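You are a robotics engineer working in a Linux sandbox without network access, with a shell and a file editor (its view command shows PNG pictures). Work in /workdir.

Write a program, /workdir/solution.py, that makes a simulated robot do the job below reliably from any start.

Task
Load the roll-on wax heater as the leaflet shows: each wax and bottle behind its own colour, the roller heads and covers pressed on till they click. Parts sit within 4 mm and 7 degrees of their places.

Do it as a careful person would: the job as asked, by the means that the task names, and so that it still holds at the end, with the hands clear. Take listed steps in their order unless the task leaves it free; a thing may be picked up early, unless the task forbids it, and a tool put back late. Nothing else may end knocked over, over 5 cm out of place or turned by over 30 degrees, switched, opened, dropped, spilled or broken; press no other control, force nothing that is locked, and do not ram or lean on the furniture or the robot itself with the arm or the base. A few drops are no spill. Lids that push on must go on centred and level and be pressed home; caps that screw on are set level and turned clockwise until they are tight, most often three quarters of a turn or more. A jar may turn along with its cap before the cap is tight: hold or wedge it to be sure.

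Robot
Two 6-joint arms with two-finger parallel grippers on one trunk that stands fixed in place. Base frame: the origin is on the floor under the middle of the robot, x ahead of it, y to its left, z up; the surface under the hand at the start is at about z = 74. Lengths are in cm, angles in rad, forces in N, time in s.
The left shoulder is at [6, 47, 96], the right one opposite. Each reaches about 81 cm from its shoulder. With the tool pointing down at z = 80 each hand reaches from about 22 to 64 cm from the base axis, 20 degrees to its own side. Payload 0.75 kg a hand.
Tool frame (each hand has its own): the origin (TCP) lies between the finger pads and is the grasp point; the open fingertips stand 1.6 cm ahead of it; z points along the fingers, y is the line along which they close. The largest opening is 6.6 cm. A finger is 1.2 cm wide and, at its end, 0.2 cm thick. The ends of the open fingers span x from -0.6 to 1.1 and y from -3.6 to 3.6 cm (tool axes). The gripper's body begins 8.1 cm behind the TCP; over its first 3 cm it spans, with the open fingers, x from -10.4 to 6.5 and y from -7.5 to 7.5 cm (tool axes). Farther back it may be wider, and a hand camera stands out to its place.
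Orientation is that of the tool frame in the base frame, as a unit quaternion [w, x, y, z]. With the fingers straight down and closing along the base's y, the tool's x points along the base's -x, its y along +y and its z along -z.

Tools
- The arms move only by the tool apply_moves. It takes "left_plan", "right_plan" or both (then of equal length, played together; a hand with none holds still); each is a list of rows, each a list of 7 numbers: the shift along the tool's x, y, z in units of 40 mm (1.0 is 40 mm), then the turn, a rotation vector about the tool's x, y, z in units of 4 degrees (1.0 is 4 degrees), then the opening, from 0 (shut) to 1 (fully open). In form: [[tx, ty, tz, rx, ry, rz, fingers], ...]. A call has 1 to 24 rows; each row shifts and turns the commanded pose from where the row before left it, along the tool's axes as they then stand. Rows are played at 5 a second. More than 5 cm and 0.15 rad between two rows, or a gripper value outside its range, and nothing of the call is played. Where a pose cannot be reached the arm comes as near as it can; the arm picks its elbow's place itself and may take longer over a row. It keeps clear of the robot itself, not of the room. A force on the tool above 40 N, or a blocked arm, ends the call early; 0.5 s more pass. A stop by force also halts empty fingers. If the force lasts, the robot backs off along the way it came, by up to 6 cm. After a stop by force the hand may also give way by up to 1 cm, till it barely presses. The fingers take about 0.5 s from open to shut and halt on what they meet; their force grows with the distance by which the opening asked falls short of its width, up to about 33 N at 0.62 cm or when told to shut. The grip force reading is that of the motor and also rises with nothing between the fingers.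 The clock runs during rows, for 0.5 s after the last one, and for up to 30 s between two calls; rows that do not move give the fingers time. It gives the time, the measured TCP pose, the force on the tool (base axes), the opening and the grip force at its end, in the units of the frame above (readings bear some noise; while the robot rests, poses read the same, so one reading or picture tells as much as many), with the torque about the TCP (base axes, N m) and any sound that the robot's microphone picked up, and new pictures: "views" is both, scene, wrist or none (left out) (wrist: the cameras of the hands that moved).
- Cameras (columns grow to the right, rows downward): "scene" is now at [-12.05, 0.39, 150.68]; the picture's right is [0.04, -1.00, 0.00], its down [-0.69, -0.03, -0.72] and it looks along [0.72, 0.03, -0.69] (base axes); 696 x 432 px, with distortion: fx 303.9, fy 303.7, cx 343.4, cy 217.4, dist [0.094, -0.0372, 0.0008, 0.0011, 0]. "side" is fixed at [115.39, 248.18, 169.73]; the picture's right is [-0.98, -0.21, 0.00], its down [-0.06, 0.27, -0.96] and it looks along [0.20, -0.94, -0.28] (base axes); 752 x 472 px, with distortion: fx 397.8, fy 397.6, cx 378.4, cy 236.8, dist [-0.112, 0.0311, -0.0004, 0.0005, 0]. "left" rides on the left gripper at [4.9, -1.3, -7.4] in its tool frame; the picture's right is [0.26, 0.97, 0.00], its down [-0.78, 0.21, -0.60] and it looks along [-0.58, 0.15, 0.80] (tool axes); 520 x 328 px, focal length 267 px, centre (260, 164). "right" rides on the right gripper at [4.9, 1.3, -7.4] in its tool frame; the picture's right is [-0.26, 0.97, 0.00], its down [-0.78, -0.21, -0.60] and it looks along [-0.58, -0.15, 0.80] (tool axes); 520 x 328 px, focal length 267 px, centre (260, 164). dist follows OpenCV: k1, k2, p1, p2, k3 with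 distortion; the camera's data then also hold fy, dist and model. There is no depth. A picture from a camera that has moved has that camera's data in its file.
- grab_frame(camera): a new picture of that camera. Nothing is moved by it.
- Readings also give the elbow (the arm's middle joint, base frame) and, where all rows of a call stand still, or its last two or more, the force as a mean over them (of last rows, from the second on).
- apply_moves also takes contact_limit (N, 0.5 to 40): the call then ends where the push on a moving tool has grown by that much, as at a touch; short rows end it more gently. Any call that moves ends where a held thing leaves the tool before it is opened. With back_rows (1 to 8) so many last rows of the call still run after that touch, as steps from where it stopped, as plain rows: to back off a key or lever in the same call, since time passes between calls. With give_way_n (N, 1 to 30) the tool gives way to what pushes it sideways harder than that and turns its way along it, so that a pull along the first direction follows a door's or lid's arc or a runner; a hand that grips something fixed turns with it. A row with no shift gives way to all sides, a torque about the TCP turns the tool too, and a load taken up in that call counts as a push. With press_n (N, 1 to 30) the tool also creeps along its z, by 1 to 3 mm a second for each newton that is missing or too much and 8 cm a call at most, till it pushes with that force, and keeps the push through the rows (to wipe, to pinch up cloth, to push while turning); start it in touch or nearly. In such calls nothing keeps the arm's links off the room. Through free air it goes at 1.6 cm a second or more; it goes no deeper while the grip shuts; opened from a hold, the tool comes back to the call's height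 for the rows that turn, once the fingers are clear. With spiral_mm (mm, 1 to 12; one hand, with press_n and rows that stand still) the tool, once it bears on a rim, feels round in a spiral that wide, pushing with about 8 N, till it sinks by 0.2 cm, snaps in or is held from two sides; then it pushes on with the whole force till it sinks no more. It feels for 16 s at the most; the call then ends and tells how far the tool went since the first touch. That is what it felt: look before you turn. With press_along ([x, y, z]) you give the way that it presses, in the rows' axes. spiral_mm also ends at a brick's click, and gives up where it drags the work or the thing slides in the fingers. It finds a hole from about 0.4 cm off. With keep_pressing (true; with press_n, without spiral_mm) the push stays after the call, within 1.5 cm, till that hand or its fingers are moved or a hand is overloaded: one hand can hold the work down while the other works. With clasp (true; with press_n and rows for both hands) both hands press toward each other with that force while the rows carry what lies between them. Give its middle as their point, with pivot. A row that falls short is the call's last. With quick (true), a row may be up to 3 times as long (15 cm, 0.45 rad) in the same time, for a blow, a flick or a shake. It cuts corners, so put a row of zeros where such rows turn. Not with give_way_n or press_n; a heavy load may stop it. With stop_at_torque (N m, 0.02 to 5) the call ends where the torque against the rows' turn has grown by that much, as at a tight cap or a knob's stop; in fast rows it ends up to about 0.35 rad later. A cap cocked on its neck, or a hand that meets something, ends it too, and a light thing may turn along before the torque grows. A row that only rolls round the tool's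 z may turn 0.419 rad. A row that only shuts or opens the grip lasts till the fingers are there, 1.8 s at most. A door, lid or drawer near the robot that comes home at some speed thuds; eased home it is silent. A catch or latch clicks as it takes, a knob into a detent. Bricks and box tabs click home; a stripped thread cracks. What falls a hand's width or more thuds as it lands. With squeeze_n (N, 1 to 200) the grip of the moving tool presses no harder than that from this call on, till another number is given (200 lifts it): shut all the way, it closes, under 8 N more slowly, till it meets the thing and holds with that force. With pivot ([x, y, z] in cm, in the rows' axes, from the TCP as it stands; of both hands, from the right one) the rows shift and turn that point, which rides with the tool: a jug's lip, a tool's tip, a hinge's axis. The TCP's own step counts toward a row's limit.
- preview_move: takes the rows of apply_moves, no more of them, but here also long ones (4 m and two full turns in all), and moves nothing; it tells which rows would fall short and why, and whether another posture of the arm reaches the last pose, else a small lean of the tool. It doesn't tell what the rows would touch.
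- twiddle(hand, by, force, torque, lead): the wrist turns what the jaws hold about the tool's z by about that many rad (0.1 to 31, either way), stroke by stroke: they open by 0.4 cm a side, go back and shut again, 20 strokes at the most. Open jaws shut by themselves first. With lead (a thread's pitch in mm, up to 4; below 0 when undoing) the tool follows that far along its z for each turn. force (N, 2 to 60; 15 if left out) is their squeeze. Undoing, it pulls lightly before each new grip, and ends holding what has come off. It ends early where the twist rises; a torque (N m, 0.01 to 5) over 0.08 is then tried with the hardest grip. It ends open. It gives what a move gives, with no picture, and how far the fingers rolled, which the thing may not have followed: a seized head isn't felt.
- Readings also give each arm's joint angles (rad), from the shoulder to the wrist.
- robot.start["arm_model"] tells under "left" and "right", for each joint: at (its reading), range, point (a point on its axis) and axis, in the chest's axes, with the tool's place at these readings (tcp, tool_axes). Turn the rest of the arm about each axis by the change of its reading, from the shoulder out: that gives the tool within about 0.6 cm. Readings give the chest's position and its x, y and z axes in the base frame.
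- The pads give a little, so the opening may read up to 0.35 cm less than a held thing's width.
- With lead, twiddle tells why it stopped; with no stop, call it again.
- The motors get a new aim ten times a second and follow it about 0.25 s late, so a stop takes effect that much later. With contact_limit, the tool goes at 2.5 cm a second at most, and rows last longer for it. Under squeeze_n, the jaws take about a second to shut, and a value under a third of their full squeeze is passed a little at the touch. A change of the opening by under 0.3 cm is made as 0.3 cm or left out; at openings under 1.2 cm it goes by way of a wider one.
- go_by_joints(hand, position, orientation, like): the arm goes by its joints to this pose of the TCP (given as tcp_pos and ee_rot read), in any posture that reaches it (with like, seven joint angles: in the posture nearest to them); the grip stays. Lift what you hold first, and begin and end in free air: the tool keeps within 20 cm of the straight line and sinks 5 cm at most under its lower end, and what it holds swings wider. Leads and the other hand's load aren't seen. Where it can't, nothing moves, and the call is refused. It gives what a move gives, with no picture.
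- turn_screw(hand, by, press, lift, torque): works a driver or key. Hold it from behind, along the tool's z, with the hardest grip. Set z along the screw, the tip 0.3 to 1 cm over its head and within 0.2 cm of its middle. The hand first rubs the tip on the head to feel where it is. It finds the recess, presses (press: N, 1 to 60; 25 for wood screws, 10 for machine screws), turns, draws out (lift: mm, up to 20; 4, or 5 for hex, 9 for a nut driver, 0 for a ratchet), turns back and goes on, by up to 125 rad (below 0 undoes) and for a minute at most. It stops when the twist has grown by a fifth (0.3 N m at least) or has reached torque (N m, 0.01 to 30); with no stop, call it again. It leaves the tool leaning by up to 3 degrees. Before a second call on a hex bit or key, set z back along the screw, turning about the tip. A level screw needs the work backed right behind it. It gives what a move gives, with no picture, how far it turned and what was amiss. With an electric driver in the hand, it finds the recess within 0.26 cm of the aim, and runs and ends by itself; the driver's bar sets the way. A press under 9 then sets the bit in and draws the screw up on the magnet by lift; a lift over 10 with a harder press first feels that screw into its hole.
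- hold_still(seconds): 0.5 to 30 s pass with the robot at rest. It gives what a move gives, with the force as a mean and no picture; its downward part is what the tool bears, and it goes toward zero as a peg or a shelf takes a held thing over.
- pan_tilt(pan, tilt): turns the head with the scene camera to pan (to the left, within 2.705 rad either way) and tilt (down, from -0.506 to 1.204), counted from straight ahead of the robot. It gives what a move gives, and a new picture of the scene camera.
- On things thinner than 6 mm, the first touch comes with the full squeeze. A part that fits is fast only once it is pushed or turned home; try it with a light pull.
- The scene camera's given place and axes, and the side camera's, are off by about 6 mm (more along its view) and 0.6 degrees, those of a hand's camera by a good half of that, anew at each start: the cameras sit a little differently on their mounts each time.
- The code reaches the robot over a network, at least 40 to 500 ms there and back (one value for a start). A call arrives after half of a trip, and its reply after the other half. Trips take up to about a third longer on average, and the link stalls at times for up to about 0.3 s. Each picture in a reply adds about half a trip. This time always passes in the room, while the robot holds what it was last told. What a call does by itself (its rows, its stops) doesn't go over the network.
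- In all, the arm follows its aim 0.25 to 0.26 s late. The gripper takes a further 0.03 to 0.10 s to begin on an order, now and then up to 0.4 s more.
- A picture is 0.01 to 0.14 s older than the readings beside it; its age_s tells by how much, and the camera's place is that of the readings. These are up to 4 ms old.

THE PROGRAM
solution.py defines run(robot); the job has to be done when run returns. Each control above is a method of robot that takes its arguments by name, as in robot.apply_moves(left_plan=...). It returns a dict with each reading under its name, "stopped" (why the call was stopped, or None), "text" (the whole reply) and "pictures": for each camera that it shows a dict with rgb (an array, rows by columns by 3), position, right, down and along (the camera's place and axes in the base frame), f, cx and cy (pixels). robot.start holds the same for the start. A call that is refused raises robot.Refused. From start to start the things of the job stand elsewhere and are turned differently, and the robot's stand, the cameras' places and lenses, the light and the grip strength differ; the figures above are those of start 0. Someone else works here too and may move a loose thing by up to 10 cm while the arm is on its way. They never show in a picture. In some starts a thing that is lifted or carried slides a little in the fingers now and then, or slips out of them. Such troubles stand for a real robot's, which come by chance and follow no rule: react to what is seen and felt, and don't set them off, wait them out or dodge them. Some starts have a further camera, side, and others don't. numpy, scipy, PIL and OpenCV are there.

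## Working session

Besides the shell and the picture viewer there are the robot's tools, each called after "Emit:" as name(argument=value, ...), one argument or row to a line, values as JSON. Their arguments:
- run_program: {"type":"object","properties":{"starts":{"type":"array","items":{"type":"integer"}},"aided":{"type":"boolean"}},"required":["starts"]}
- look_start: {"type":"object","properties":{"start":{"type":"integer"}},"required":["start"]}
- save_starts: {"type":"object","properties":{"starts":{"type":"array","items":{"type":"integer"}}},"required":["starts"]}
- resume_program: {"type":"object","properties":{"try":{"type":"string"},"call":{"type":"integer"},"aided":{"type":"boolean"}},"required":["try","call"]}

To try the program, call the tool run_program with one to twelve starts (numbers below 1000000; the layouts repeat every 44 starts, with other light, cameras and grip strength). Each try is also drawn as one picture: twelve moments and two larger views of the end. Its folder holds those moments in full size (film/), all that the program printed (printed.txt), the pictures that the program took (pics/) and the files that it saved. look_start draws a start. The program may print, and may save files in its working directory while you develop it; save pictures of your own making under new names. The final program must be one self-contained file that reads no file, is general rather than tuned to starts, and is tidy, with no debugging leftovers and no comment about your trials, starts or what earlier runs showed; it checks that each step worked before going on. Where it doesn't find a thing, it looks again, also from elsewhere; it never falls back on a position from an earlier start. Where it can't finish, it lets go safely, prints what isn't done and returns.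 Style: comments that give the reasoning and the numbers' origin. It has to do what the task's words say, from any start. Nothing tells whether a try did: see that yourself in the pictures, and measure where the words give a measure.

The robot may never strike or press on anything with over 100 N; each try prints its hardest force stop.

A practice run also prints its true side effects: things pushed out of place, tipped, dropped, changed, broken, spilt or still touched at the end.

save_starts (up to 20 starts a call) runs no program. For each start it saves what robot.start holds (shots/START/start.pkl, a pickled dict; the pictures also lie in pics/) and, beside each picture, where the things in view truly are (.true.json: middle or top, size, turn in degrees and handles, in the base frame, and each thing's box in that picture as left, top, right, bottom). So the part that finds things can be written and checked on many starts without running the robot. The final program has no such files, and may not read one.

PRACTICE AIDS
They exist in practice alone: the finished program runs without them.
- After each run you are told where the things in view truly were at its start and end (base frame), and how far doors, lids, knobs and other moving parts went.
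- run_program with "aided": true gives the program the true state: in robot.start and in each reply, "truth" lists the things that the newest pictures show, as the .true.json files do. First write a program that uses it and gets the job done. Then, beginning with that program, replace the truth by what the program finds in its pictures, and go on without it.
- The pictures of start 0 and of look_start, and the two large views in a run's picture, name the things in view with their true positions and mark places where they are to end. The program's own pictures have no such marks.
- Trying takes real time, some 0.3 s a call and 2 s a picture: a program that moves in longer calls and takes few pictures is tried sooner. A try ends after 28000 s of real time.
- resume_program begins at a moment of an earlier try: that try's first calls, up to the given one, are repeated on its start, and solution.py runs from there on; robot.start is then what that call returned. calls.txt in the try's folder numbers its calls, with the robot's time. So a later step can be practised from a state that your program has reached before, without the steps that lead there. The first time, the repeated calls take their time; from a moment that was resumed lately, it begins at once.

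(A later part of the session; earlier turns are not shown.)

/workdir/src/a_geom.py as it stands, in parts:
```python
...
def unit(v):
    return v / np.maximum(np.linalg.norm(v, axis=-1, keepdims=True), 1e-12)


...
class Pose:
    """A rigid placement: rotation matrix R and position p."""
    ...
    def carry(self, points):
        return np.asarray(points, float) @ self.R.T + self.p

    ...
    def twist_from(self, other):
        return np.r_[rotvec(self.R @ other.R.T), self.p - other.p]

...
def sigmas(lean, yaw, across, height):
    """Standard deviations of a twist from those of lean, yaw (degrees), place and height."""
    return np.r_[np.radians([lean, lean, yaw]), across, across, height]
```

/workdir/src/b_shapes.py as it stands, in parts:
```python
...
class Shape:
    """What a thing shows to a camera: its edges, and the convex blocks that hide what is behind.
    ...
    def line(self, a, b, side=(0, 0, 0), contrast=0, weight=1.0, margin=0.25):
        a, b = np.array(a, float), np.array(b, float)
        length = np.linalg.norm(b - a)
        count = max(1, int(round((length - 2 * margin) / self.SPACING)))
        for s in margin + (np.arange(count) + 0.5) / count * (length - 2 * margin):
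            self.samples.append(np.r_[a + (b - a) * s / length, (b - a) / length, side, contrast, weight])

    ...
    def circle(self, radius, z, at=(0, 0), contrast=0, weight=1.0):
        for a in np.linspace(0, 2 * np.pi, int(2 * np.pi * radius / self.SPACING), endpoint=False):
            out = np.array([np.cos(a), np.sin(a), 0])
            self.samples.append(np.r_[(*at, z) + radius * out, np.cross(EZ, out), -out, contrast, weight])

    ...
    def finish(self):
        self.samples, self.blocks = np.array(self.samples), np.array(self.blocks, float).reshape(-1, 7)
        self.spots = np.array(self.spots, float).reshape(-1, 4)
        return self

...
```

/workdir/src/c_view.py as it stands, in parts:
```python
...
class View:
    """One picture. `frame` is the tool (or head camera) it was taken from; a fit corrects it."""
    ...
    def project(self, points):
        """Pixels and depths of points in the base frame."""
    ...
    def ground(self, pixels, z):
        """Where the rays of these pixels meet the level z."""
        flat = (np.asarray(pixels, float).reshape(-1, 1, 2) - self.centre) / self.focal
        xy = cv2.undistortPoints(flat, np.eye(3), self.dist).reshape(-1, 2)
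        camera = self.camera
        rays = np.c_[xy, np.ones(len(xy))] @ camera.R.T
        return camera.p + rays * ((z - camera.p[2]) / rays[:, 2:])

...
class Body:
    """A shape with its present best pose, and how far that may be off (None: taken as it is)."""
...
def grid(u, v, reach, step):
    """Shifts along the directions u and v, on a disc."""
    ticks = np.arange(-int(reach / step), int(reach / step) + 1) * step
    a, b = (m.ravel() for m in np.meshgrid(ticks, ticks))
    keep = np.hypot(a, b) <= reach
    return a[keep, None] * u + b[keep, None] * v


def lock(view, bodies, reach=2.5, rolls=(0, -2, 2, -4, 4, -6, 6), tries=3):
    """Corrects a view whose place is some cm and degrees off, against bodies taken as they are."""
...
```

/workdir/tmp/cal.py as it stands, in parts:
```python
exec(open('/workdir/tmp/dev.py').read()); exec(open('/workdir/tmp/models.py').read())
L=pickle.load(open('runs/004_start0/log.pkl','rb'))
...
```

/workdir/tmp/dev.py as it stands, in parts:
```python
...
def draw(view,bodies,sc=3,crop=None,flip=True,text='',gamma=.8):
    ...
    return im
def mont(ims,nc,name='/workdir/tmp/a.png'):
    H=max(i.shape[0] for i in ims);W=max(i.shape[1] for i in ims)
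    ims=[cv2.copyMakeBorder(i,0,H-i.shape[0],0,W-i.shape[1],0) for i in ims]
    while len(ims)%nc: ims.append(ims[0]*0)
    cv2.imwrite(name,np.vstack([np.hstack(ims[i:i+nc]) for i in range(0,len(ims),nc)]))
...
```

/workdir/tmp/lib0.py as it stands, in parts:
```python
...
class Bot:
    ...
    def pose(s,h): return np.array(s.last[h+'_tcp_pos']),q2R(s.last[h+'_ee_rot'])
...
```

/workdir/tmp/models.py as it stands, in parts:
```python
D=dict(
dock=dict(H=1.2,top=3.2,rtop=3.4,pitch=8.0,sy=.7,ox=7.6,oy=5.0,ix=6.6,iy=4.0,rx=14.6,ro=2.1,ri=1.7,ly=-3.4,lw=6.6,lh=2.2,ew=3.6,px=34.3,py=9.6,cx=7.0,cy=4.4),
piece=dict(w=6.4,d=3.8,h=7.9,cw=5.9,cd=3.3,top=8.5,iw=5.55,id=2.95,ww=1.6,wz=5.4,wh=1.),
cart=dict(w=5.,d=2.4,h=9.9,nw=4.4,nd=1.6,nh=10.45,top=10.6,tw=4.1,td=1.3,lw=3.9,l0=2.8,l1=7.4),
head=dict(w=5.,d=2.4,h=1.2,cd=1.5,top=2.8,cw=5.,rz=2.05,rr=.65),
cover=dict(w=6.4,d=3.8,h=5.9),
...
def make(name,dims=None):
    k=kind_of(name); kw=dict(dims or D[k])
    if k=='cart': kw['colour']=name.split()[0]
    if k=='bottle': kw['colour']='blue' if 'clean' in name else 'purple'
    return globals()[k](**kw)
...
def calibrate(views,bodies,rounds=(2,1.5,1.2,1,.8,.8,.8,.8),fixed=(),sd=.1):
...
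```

Emit:
run_program(
  starts=[0],
)

```text
start 0: the program ran to its end; ended at 90 s after 67 calls; force stops 1, the hardest at 47 N; side effects: none; picture: runs/005_start0/film.png
truly, at the start (base frame, cm): wax heater dock middle [50.2, -6.1, 75.7], turned 23.0 degrees; wax hand piece middle [48.4, 31.3, 78.7], turned -90.0 degrees; honey wax cartridge middle [58.0, -44.2, 79.7], turned -87.0 degrees; wax hand piece middle [55.3, 31.8, 78.7], turned -87.0 degrees; rose wax cartridge middle [64.9, -44.4, 79.7], turned -91.0 degrees; wax hand piece middle [62.2, 32.2, 78.7], turned -84.0 degrees; aloe wax cartridge middle [51.1, -43.9, 79.7], turned -95.0 degrees; wax cleanser bottle middle [41.5, 31.2, 79.2], turned -96.0 degrees; wax oil bottle middle [44.2, -43.9, 79.2], turned -82.0 degrees; roller head middle [44.6, -32.9, 75.8], turned -97.0 degrees; heater cover middle [42.2, 20.2, 77.4], turned -82.0 degrees; roller head middle [51.5, -33.2, 75.8], turned -91.0 degrees; heater cover middle [49.1, 20.7, 77.4], turned -87.0 degrees; roller head middle [58.4, -33.5, 75.8], turned -85.0 degrees; heater cover middle [56.0, 21.1, 77.4], turned -92.0 degrees; heater tray middle [52.1, 26.4, 74.6], turned -86.0 degrees
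truly, at the end (base frame, cm): wax heater dock middle [50.2, -6.1, 75.7], turned 23.0 degrees; wax hand piece middle [48.4, 31.3, 78.7], turned -90.0 degrees; honey wax cartridge middle [58.0, -44.2, 79.7], turned -87.0 degrees; wax hand piece middle [55.3, 31.8, 78.7], turned -87.0 degrees; rose wax cartridge middle [64.9, -44.4, 79.7], turned -91.0 degrees; wax hand piece middle [62.2, 32.2, 78.7], turned -84.0 degrees; aloe wax cartridge middle [51.1, -43.9, 79.7], turned -95.0 degrees; wax cleanser bottle middle [41.5, 31.2, 79.2], turned -96.0 degrees; wax oil bottle middle [44.2, -43.9, 79.2], turned -82.0 degrees; roller head middle [44.6, -32.9, 75.8], turned -97.0 degrees; heater cover middle [42.2, 20.2, 77.4], turned -82.0 degrees; roller head middle [51.5, -33.2, 75.8], turned -91.0 degrees; heater cover middle [49.1, 20.7, 77.4], turned -87.0 degrees; roller head middle [58.4, -33.5, 75.8], turned -85.0 degrees; heater cover middle [56.0, 21.1, 77.4], turned -92.0 degrees; heater tray middle [52.1, 26.4, 74.6], turned -86.0 degrees
t 76.2
dither 0.5 [ 0.04  0.03 -0.78]
54  left aim [30.  8. 78.] err [ 0.06 -0.62  0.71] [-0.68 -0.19 -0.13] F [-0.4, -0.8, 1.7] t 82.1
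time: 84.5
left_tcp_pos: [30.15, 7.64, 75.7]
left_ee_rot: [-0.14, -0.691, 0.695, -0.141]
left_force: [-2.1, 1.7, 3.2]
left_ft_torque: [-0.01, -0.06, 0.08]
left_opening: 0.0
left_gripper_force: 25.7
left_joint angles: [0.918, 0.579, 0.0, 1.904, 0.637, 0.408, 1.925]
left_elbow: [19.01, 29.98, 117.79]
right_tcp_pos: [33.92, -29.91, 100.1]
right_ee_rot: [-0.002, 0.003, 1.0, 0.001]
right_force: [0.0, -0.1, 0.6]
right_ft_torque: [-0.01, 0.04, -0.01]
right_opening: 6.59
right_gripper_force: 0.0
right_joint angles: [0.548, -0.084, 0.0, 1.866, 0.005, 1.361, 0.552]
right_elbow: [8.89, -45.2, 126.4]
left joints allow a turn about the tool's z of: [4.887, -1.047]
chest position: [-0.01, -0.0, 95.99]
chest axes: [[1.0, 0.0, 0.0001], [0.0, 1.0, 0.0], [-0.0001, 0.0, 1.0]]
head pan, tilt: [0.044, 0.764]
stopped in row 8 (left hand): the force on the tool changed by as much as was asked; the commanded pose now lies on the row's line, as far along as the tool got
55 press left aim [30.15  7.64 75.3 ] err [-0.01 -0.01  0.41] [-0.1  -0.05  0.17] F [-2.8, 2.6, 5.5] t 85.9
56 press left aim [30.15  7.64 74.9 ] err [ 0.   -0.02  0.8 ] [-0.17 -0.13  0.19] F [-7.0, 10.6, 14.9] t 87.2
57 press left aim [30.15  7.64 74.5 ] err [ 0.02 -0.04  1.19] [-0.43 -0.06  0.1 ] F [-9.3, 17.3, 25.4] t 88.5
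time: 89.7
left_tcp_pos: [30.25, 7.55, 75.7]
left_ee_rot: [0.141, 0.696, -0.691, 0.137]
left_force: [-5.3, 7.0, 17.1]
left_mean force: [-12.15, 20.88, 32.52]
left_ft_torque: [0.06, 0.03, -0.04]
left_opening: 0.0
left_gripper_force: 0.1
left_joint angles: [0.916, 0.585, 0.0, 1.894, 0.625, 0.419, 1.95]
left_elbow: [19.09, 29.91, 117.7]
right_tcp_pos: [33.92, -29.91, 100.1]
right_ee_rot: [-0.002, 0.003, 1.0, 0.001]
right_force: [1.3, -0.5, -0.9]
right_mean force: [-0.61, 0.17, 0.47]
right_ft_torque: [0.0, 0.01, -0.02]
right_opening: 6.59
right_gripper_force: 0.0
right_joint angles: [0.546, -0.084, 0.0, 1.866, 0.005, 1.361, 0.552]
right_elbow: [8.89, -45.2, 126.4]
left joints allow a turn about the tool's z of: [4.887, -1.047]
chest position: [-0.02, 0.01, 95.99]
chest axes: [[1.0, 0.0, 0.0003], [0.0, 1.0, -0.0001], [-0.0003, 0.0001, 1.0]]
head pan, tilt: [0.044, 0.764]
stops so far: 1, the hardest at 47 N
stopped in row 3 (left hand): the force on the tool passed its limit at 47 N (the readings are from after the stop); the commanded pose is now the measured one
```

```bash
cd /workdir; python3 - <<'E'
import pickle,numpy as np
np.set_printoptions(precision=2,suppress=True,linewidth=200)
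L=pickle.load(open('runs/005_start0/log.pkl','rb'))
for r in L[1:48]:
    print(r['aim'][0]-[34,0,92],'got',np.array(r['left_tcp_pos'])-[34,0,92],r['left_joint angles'])
E
grep -E "^(dither|left_tcp|left_mean)" runs/005_start0/printed.txt | head -12; grep -E "^(48|49|50|51|52|53) " runs/005_start0/printed.txt | cut -c1-100
```

```text
[0. 0. 5.] got [-0.04 -0.11  5.65] [0.955, 0.459, 0.0, 1.25, 0.248, 1.117, 2.442]
[0. 0. 0.] got [ 0.06 -0.23  0.6 ] [0.955, 0.501, 0.0, 1.353, 0.267, 0.976, 2.405]
[0.2 0.  0. ] got [ 0.12 -0.16  0.39] [0.955, 0.504, 0.0, 1.354, 0.267, 0.972, 2.407]
[0.4 0.  0. ] got [ 0.27 -0.05  0.31] [0.951, 0.506, 0.0, 1.354, 0.267, 0.972, 2.405]
[0.6 0.  0. ] got [0.45 0.07 0.14] [0.946, 0.51, 0.0, 1.353, 0.267, 0.976, 2.402]
[0.8 0.  0. ] got [0.67 0.1  0.15] [0.942, 0.513, 0.0, 1.346, 0.267, 0.979, 2.4]
[1. 0. 0.] got [0.85 0.11 0.15] [0.941, 0.517, 0.0, 1.34, 0.267, 0.983, 2.396]
[1.2 0.  0. ] got [1.03 0.11 0.12] [0.937, 0.522, 0.0, 1.333, 0.267, 0.986, 2.395]
[0.8 0.  0. ] got [1.01 0.07 0.13] [0.937, 0.522, 0.0, 1.333, 0.267, 0.986, 2.395]
[0.4 0.  0. ] got [ 0.63 -0.03 -0.12] [0.944, 0.522, 0.0, 1.34, 0.267, 0.981, 2.398]
[0. 0. 0.] got [ 0.15  0.03 -0.62] [0.951, 0.522, 0.0, 1.356, 0.267, 0.974, 2.405]
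[-0.4  0.   0. ] got [-0.32  0.04 -0.94] [0.958, 0.518, 0.0, 1.372, 0.265, 0.965, 2.412]
[-0.8  0.   0. ] got [-0.61  0.03 -0.92] [0.965, 0.513, 0.0, 1.381, 0.264, 0.96, 2.417]
[-1.2  0.   0. ] got [-1.11  0.   -0.88] [0.974, 0.504, 0.0, 1.395, 0.262, 0.953, 2.424]
[-0.8  0.   0. ] got [-1.03  0.06 -0.89] [0.97, 0.503, 0.0, 1.396, 0.262, 0.951, 2.424]
[-0.4  0.   0. ] got [-0.55  0.19 -0.62] [0.962, 0.503, 0.0, 1.389, 0.262, 0.956, 2.417]
[0. 0. 0.] got [-0.11  0.17 -0.17] [0.956, 0.503, 0.0, 1.375, 0.262, 0.965, 2.412]
[0.  0.2 0. ] got [-0.06  0.22 -0.17] [0.955, 0.503, 0.0, 1.374, 0.264, 0.965, 2.407]
[0.  0.4 0. ] got [-0.03  0.24 -0.17] [0.953, 0.503, 0.0, 1.375, 0.264, 0.965, 2.405]
[0.  0.6 0. ] got [-0.05  0.52 -0.48] [0.949, 0.503, 0.0, 1.384, 0.265, 0.963, 2.4]
[0.  0.8 0. ] got [-0.07  0.71 -0.76] [0.948, 0.501, 0.0, 1.395, 0.267, 0.96, 2.396]
[0. 1. 0.] got [-0.05  0.96 -0.98] [0.944, 0.499, 0.0, 1.405, 0.269, 0.955, 2.391]
[0.  1.2 0. ] got [ 0.    1.15 -0.92] [0.941, 0.494, 0.0, 1.412, 0.271, 0.955, 2.388]
[0.  0.8 0. ] got [ 0.01  1.14 -0.89] [0.941, 0.494, 0.0, 1.41, 0.271, 0.955, 2.388]
[0.  0.4 0. ] got [ 0.02  0.68 -0.33] [0.946, 0.494, 0.0, 1.395, 0.271, 0.956, 2.396]
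[0. 0. 0.] got [0.07 0.27 0.1 ] [0.951, 0.496, 0.0, 1.377, 0.267, 0.962, 2.403]
[ 0.  -0.4  0. ] got [ 0.01 -0.09  0.13] [0.956, 0.504, 0.0, 1.361, 0.265, 0.969, 2.412]
[ 0.  -0.8  0. ] got [ 0.   -0.49  0.17] [0.96, 0.517, 0.0, 1.342, 0.262, 0.976, 2.419]
[ 0.  -1.2  0. ] got [ 0.02 -1.    0.15] [0.967, 0.531, 0.0, 1.316, 0.258, 0.984, 2.428]
[ 0.  -0.8  0. ] got [-0.03 -0.93  0.01] [0.967, 0.532, 0.0, 1.319, 0.258, 0.984, 2.428]
[ 0.  -0.4  0. ] got [-0.11 -0.51 -0.59] [0.963, 0.532, 0.0, 1.339, 0.258, 0.979, 2.421]
[0. 0. 0.] got [-0.13 -0.01 -0.98] [0.958, 0.525, 0.0, 1.36, 0.262, 0.972, 2.414]
[0.  0.  0.2] got [-0.08  0.03 -0.95] [0.956, 0.525, 0.0, 1.36, 0.262, 0.972, 2.412]
[0.  0.  0.4] got [-0.06  0.03 -0.69] [0.956, 0.52, 0.0, 1.361, 0.262, 0.972, 2.412]
[0.  0.  0.6] got [-0.14  0.1  -0.61] [0.956, 0.518, 0.0, 1.361, 0.262, 0.977, 2.412]
[0.  0.  0.8] got [-0.21  0.2  -0.61] [0.956, 0.517, 0.0, 1.361, 0.262, 0.984, 2.412]
[0. 0. 1.] got [-0.22  0.2  -0.39] [0.956, 0.515, 0.0, 1.358, 0.262, 0.991, 2.414]
[0.  0.  1.2] got [-0.24  0.18 -0.17] [0.956, 0.513, 0.0, 1.353, 0.262, 0.997, 2.416]
[0.  0.  0.8] got [-0.21  0.16 -0.13] [0.956, 0.513, 0.0, 1.353, 0.262, 0.997, 2.416]
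[0.  0.  0.4] got [-0.05 -0.03 -0.08] [0.955, 0.513, 0.0, 1.353, 0.262, 0.983, 2.416]
[0. 0. 0.] got [ 0.01  0.   -0.21] [0.955, 0.513, 0.0, 1.358, 0.262, 0.974, 2.412]
[ 0.   0.  -0.4] got [ 0.05 -0.07 -0.36] [0.955, 0.513, 0.0, 1.365, 0.264, 0.962, 2.41]
[ 0.   0.  -0.8] got [ 0.09 -0.08 -0.47] [0.955, 0.513, 0.0, 1.37, 0.265, 0.951, 2.405]
[ 0.   0.  -1.2] got [ 0.09 -0.15 -0.57] [0.955, 0.513, 0.0, 1.374, 0.267, 0.944, 2.402]
[ 0.   0.  -0.8] got [ 0.06 -0.07 -0.67] [0.955, 0.513, 0.0, 1.377, 0.267, 0.944, 2.4]
[ 0.   0.  -0.4] got [-0.08  0.08 -0.71] [0.955, 0.513, 0.0, 1.375, 0.267, 0.956, 2.402]
[0. 0. 0.] got [-0.08  0.05 -0.47] [0.955, 0.513, 0.0, 1.368, 0.267, 0.967, 2.405]
left_tcp_pos: [33.96, 0.03, 91.6]
left_mean force: [-0.95, 0.91, -0.99]
dither 1.0 [-0.06  0.1   0.15]
dither 1.0 [-0.13  0.23  0.12]
dither 1.0 [ 0.04  0.17 -0.73]
dither 0.5 [0.03 0.12 0.3 ]
dither 0.5 [-0.06  0.17  0.11]
dither 0.5 [ 0.04  0.03 -0.78]
left_tcp_pos: [30.15, 7.64, 75.7]
left_tcp_pos: [30.25, 7.55, 75.7]
left_mean force: [-12.15, 20.88, 32.52]
48  left aim [36.  2. 94.] err [-0.1   0.2  -1.34] [1.3  0.71 0.27] F [-0.4, -0.2, -2.1] t 55.0
49  left aim [32.  2. 90.] err [ 0.16  0.22 -0.7 ] [0.97 0.38 0.26] F [2.9, -4.7, -0.8] t 59.2
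50  left aim [36. -2. 90.] err [-0.2   0.13  0.09] [-0.1  -0.05  0.17] F [-3.2, 4.1, -0.3] t 63.4
51  left aim [36.  2. 94.] err [-0.15  0.38 -1.39] [1.22 0.79 0.26] F [0.3, -1.0, -1.7] t 67.7
52  left aim [32.  2. 90.] err [ 0.19  0.08 -0.85] [0.97 0.38 0.26] F [2.6, -3.4, -1.0] t 72.0
53  left aim [36. -2. 90.] err [-0.07  0.2   0.08] [-0.1  -0.05  0.17] F [-2.9, 4.9, -1.0] t 76.2
```

```bash
cd /workdir; cat > tmp/kin.py <<'E'
class Chain:
    def __init__(self, model, chest):
        use = [k for k, axis in enumerate(model["axis"]) if np.any(axis)]
        self.use = use
        self.at = np.array(model["at"])[use]
        self.range = np.array(model["range"])[use]
        self.points = np.array(model["point"])[use] + chest
        self.axes = unit(np.array(model["axis"])[use])
        self.tool = Pose(model["tcp"] + chest, Rotation.from_matrix(np.array(model["tool_axes"]).T).as_matrix())

    def forward(self, q):
        carried, points, axes = Pose(), [], []
        for point, axis, angle in zip(self.points, self.axes, q - self.at):
            points.append(carried.carry(point)); axes.append(carried.R @ axis)
            R = Rotation.from_rotvec(angle * axis).as_matrix()
            carried = carried * Pose(point - R @ point, R)
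        tool = carried * self.tool
        return tool, np.c_[axes, np.cross(axes, tool.p - np.array(points))].T

    def inverse(self, pose, q):
        for _ in range(30):
            tool, J = self.forward(q)
            gap = pose.twist_from(tool)
            if np.abs(gap).max() < 1e-5: break
            q = q + np.clip(np.linalg.solve(J, gap), -.3, .3)
        return q
E
cat > tmp/stiff.py <<'E'
exec(open('/workdir/tmp/dev.py').read()); exec(open('/workdir/tmp/kin.py').read())
import matplotlib; matplotlib.use('Agg'); import matplotlib.pyplot as plt
S=pickle.load(open('shots/0/start.pkl','rb'))
fig,ax=plt.subplots(2,6,figsize=(16,6))
for run,col in (('004','r'),('005','b')):
  L=pickle.load(open(f'runs/{run}_start0/log.pkl','rb'))
  for h in ('left','right'):
    c=Chain(S['arm_model'][h],np.array([0,0,96.])); X=[];T=[];E=[]
    for r in L:
        if 'aim' not in r: continue
        m=tool(r,h); a=Pose(*r['aim'])
        if np.linalg.norm(a.p-m.p)>2.5: continue
        q=np.array(r[h+'_joint angles'])[c.use]; t,J=c.forward(q); E.append(t.twist_from(m))
        dq=np.linalg.solve(J,a.twist_from(m)); tau=-J.T@np.r_[r[h+'_ft_torque'],np.array(r[h+'_force'])/100]
        X.append(dq);T.append(tau)
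    X=np.array(X);T=np.array(T); print(run,h,np.abs(E).max(0),'K',(X*T).sum(0)/(X*X).sum(0))
    for j in range(6): ax[int(h=='right'),j].plot(X[:,j],T[:,j],col+'.'); ax[int(h=='right'),j].grid(True)
plt.tight_layout(); plt.savefig('tmp/a.png',dpi=90)
E
python3 tmp/stiff.py
```

```text
Traceback (most recent call last):
  File "/workdir/tmp/stiff.py", line 2, in <module>
    import matplotlib; matplotlib.use('Agg'); import matplotlib.pyplot as plt
    ^^^^^^^^^^^^^^^^^
ModuleNotFoundError: No module named 'matplotlib'
```

View /workdir/tmp/a.png

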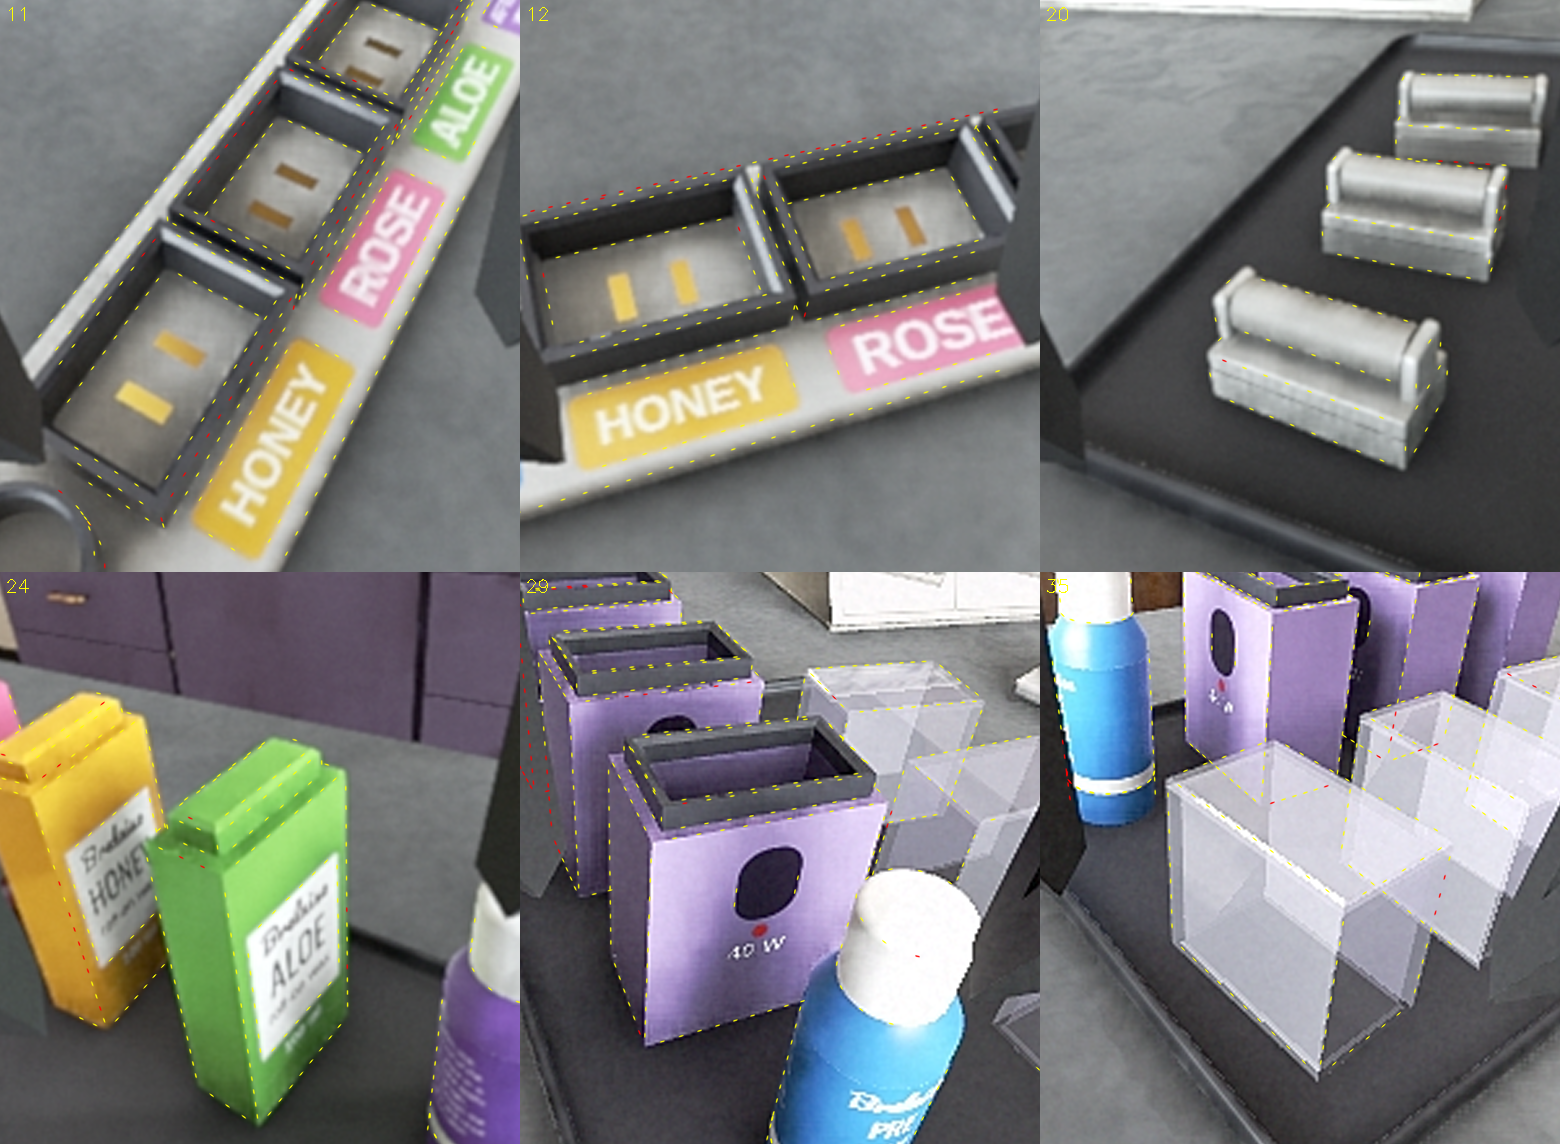

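```bash
cd /workdir; cat > tmp/stiff.py <<'E'
exec(open('/workdir/tmp/dev.py').read()); exec(open('/workdir/tmp/kin.py').read())
S=pickle.load(open('shots/0/start.pkl','rb'))
for run,col in (('004','r'),('005','b')):
  L=pickle.load(open(f'runs/{run}_start0/log.pkl','rb'))
  for h in ('left','right'):
    c=Chain(S['arm_model'][h],np.array([0,0,96.])); X=[];T=[];E=[]
    for r in L:
        if 'aim' not in r: continue
        m=tool(r,h); a=Pose(*r['aim'])
        if np.linalg.norm(a.p-m.p)>2.5: continue
        q=np.array(r[h+'_joint angles'])[c.use]; t,J=c.forward(q); E.append(t.twist_from(m))
        dq=np.linalg.solve(J,a.twist_from(m)); tau=-J.T@np.r_[r[h+'_ft_torque'],np.array(r[h+'_force'])/100]
        X.append(dq);T.append(tau)
    X=np.array(X);T=np.array(T)
    if len(X)<5: continue
    print(run,h,len(X),'fk err',np.abs(E).max(0))
    for j in range(6):
        A=np.c_[X[:,j],X[:,j]*0+1]; k=np.linalg.lstsq(A,T[:,j],rcond=None)[0]
        print('  joint',j,'K,b',k,'res %.3f'%np.std(A@k-T[:,j]),'lag mrad pct',np.percentile(X[:,j]*1000,[3,20,50,80,97]),'tau',np.percentile(T[:,j],[3,20,80,97]))
    if run=='005': print(np.c_[X[-4:]*1000,T[-4:]])
E
python3 tmp/stiff.py
```

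```text
004 left 16 fk err [0.   0.   0.   0.05 0.05 0.06]
  joint 0 K,b [-6.43 -0.01] res 0.253 lag mrad pct [-3.11 -1.5   2.97  4.3   5.79] tau [-0.57 -0.22  0.13  0.31]
  joint 1 K,b [18.69 -0.04] res 0.389 lag mrad pct [-15.97 -10.82  -1.32   6.06  10.77] tau [-0.84 -0.49  0.39  0.48]
  joint 2 K,b [64.73  0.17] res 0.727 lag mrad pct [-15.32  -6.18  -4.17   7.54  13.06] tau [-1.51 -0.95  0.83  1.32]
  joint 3 K,b [-2.72 -0.  ] res 0.084 lag mrad pct [-22.85 -11.49  -9.61  -1.64   3.91] tau [-0.07 -0.06  0.1   0.2 ]
  joint 4 K,b [-29.78   0.04] res 0.481 lag mrad pct [-10.38  -2.11   0.54   3.16   8.93] tau [-0.85 -0.54  0.5   0.76]
  joint 5 K,b [ 1.38 -0.  ] res 0.024 lag mrad pct [-5.98  0.36  5.64  9.25 13.02] tau [-0.04 -0.01  0.03  0.04]
004 right 26 fk err [0.   0.   0.   0.08 0.04 0.09]
  joint 0 K,b [16.6   0.05] res 0.296 lag mrad pct [-2.5  -0.45  2.05  3.94  5.33] tau [-0.38 -0.15  0.34  0.7 ]
  joint 1 K,b [ 0.63 -0.07] res 0.503 lag mrad pct [-18.56 -11.11  -0.6    5.33  12.47] tau [-0.74 -0.52  0.31  0.96]
  joint 2 K,b [58.39 -0.36] res 0.801 lag mrad pct [-12.54  -6.57  -1.49   8.54  15.81] tau [-1.5  -1.2   0.79  1.26]
  joint 3 K,b [-1.87 -0.02] res 0.098 lag mrad pct [-20.15 -12.73  -7.86  -2.07   5.62] tau [-0.16 -0.1   0.09  0.14]
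  joint 4 K,b [11.92 -0.2 ] res 0.583 lag mrad pct [-12.36  -7.21  -0.07   3.06   6.52] tau [-0.99 -0.74  0.29  0.82]
  joint 5 K,b [-1.17  0.  ] res 0.023 lag mrad pct [-6.11 -0.92  2.54 10.38 14.85] tau [-0.05 -0.02  0.02  0.04]
005 left 57 fk err [0.   0.   0.   0.09 0.07 0.09]
  joint 0 K,b [24.41 -0.06] res 0.260 lag mrad pct [-3.92 -2.32 -1.28  2.02  3.72] tau [-0.53 -0.29  0.11  0.51]
  joint 1 K,b [48.83  0.27] res 1.143 lag mrad pct [-20.86 -18.43  -4.27   8.95  15.87] tau [-1.21 -0.69  0.51  2.55]
  joint 2 K,b [103.78   0.22] res 0.652 lag mrad pct [-16.59 -11.94  -3.23   6.77  10.91] tau [-1.8  -1.24  1.23  1.69]
  joint 3 K,b [ 1.48 -0.01] res 0.105 lag mrad pct [-2.63 -0.66  2.24  5.68 11.55] tau [-0.21 -0.08  0.08  0.19]
  joint 4 K,b [-24.11   0.04] res 0.738 lag mrad pct [-9.82 -4.41  1.64  6.6   8.51] tau [-1.22 -0.71  0.79  0.99]
  joint 5 K,b [-0.97  0.  ] res 0.024 lag mrad pct [-15.83  -6.86  -3.18   1.42   4.27] tau [-0.04 -0.02  0.02  0.06]
[[ -5.68   7.7   15.31   4.05 -10.42 -10.81  -0.4    0.76   0.52  -0.09  -0.03   0.03]
 [ -0.66  11.24  -2.77   9.16  -4.35 -13.41  -0.44   1.78  -0.22  -0.09  -0.52  -0.03]
 [ -0.78  21.55  -4.52  18.41  -9.54 -23.66  -0.23   4.18  -1.78   0.14  -1.68   0.02]
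 [  1.22  31.18  -6.06  16.63 -16.64 -20.99   0.48   7.51  -2.17   0.24  -2.38  -0.01]]
```

```bash
cd /workdir; cat > tmp/plat.py <<'E'
exec(open('/workdir/tmp/dev.py').read()); exec(open('/workdir/tmp/models.py').read())
for s,pl,tb in ((0,[(200,338),(350,345),(600,354)],[(140,330),(200,205),(615,350),(530,205)]),(1,[(150,365),(350,365),(600,370)],[(120,362),(205,180),(660,370),(520,180)])):
    r=pickle.load(open(f'shots/{s}/start.pkl','rb')); v=View(r['pictures']['scene'],Pose(),None)
    for z in (74,79,83.3): print(s,z,v.ground(pl,z)[:,:2].ravel())
    print('table',v.ground(tb,74)[:,:2].ravel())
r=pickle.load(open(f'shots/0/start.pkl','rb')); v=View(r['pictures']['side'],Pose(),None)
im=cv2.resize(v.rgb[:,:,::-1],None,fx=5,fy=5,interpolation=cv2.INTER_CUBIC); im=(255*(im/255)**.6).astype('u1')
for z in (74,79,83.3):
  for x in (10,15,20):
    for y in (-60,60):
        p=v.project(np.array([x,y,z]))[0]; cv2.circle(im,tuple(((p+.5)*5).astype(int)),3,(0,255,255) if y>0 else (0,0,255),-1)
cv2.imwrite('tmp/a.png',im[950:1750,2500:3600])
# finger outline
D['finger']=dict(ax=1.08,ay=3.36,az=1.55,bx=.31,by=3.28,bz=1.3,ix=-1.0,ox=2.27,oy=5.1)
def finger(ax,ay,az,bx,by,bz,ix,ox,oy):
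    s=Shape()
    for k in (-1,1):
        A=np.array([ax,k*ay,az]);B=np.array([bx,k*by,bz])
        s.SPACING=.25
        s.line(A,B,side=(0,k,0),contrast=-1,margin=.1); s.line(B,(ix,k*by,-3.5),side=(0,k,0),contrast=-1,margin=.1); s.line(A,(ox,k*oy,-3.95),side=(-1,0,0),contrast=-1,margin=.1)
    return s.finish()
kind_of=lambda n:'finger'
b=Body(make('finger'),Pose(),np.full(6,1e-5)); b.name='finger'
V=[]
for s in range(40):
    r=pickle.load(open(f'shots/{s}/start.pkl','rb'))
    for h in ('left','right'):
        v=View(r['pictures'][h],tool(r,h),None); v.frame=v.prior=v.mount; v.mount=Pose(); v.spread=sigmas(.4,.4,.35,.35); v.near=[b]
        lock(v,[b],reach=1.2,rolls=(0,),tries=1); bb=Body(b.shape,b.pose); fit([v],[bb],(2,1.3,.8)); v.sup=bb.support; V.append(v)
print(np.array([v.sup for v in V]))
V=[v for v in V if v.sup>.6]
calibrate(V,[b],sd=.4)
T=np.array([v.frame.twist_from(v.prior) for v in V]); print(len(V),T.mean(0),T.std(0))
E
python3 tmp/plat.py
```

```text
0 74 [ 22.19  38.06  21.66   0.12  23.35 -59.52]
0 79 [ 19.96  35.61  19.46   0.14  21.04 -55.62]
0 83.3 [ 18.04  33.49  17.57   0.15  19.06 -52.26]
table [ 23.93  53.94  72.05  57.6   24.56 -63.57  77.41 -64.7 ]
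1 74 [ 21.09  44.92  21.07  -1.02  21.92 -57.14]
1 79 [ 18.94  42.    18.92  -0.94  19.72 -53.41]
1 83.3 [ 17.09  39.5   17.07  -0.88  17.83 -50.21]
table [ 21.84  52.    92.99  56.47  22.38 -70.27  94.57 -67.82]
[0.59 0.53 0.66 0.68 0.7  0.59 0.53 0.54 0.66 0.57 0.56 0.64 0.52 0.44 0.64 0.3  0.63 0.62 0.65 0.59 0.65 0.64 0.55 0.67 0.66 0.51 0.66 0.63 0.53 0.58 0.61 0.52 0.67 0.7  0.63 0.56 0.62 0.66 0.58
 0.58 0.67 0.58 0.61 0.64 0.34 0.52 0.55 0.59 0.68 0.67 0.42 0.47 0.7  0.63 0.69 0.7  0.65 0.62 0.68 0.66 0.49 0.58 0.57 0.67 0.61 0.66 0.66 0.69 0.66 0.63 0.65 0.67 0.69 0.61 0.67 0.67 0.7  0.63
 0.56 0.55]
dock 
piece 
cart 
head 
cover 
bottle 
finger ax=0.96(9) ay=3.22(7) az=1.41(19) bx=-0.23(11) by=3.33(7) bz=1.71(19) ix=-1.09(14) ox=2.31(6) oy=4.67(12)
49 [ 0.    0.    0.    0.01 -0.01 -0.  ] [0.02 0.01 0.   0.23 0.29 0.33]
```

```bash
cd /workdir; cp tmp/a.png tmp/b.png; cat >> tmp/plat.py <<'E'
mont([draw(v,[b],1,text='%.2f'%v.sup) for v in V[:6]]+[cv2.resize(cv2.imread('tmp/b.png'),None,fx=.47,fy=.41)],3)
E
python3 tmp/plat.py >/dev/null
```

```text
(no output)
```

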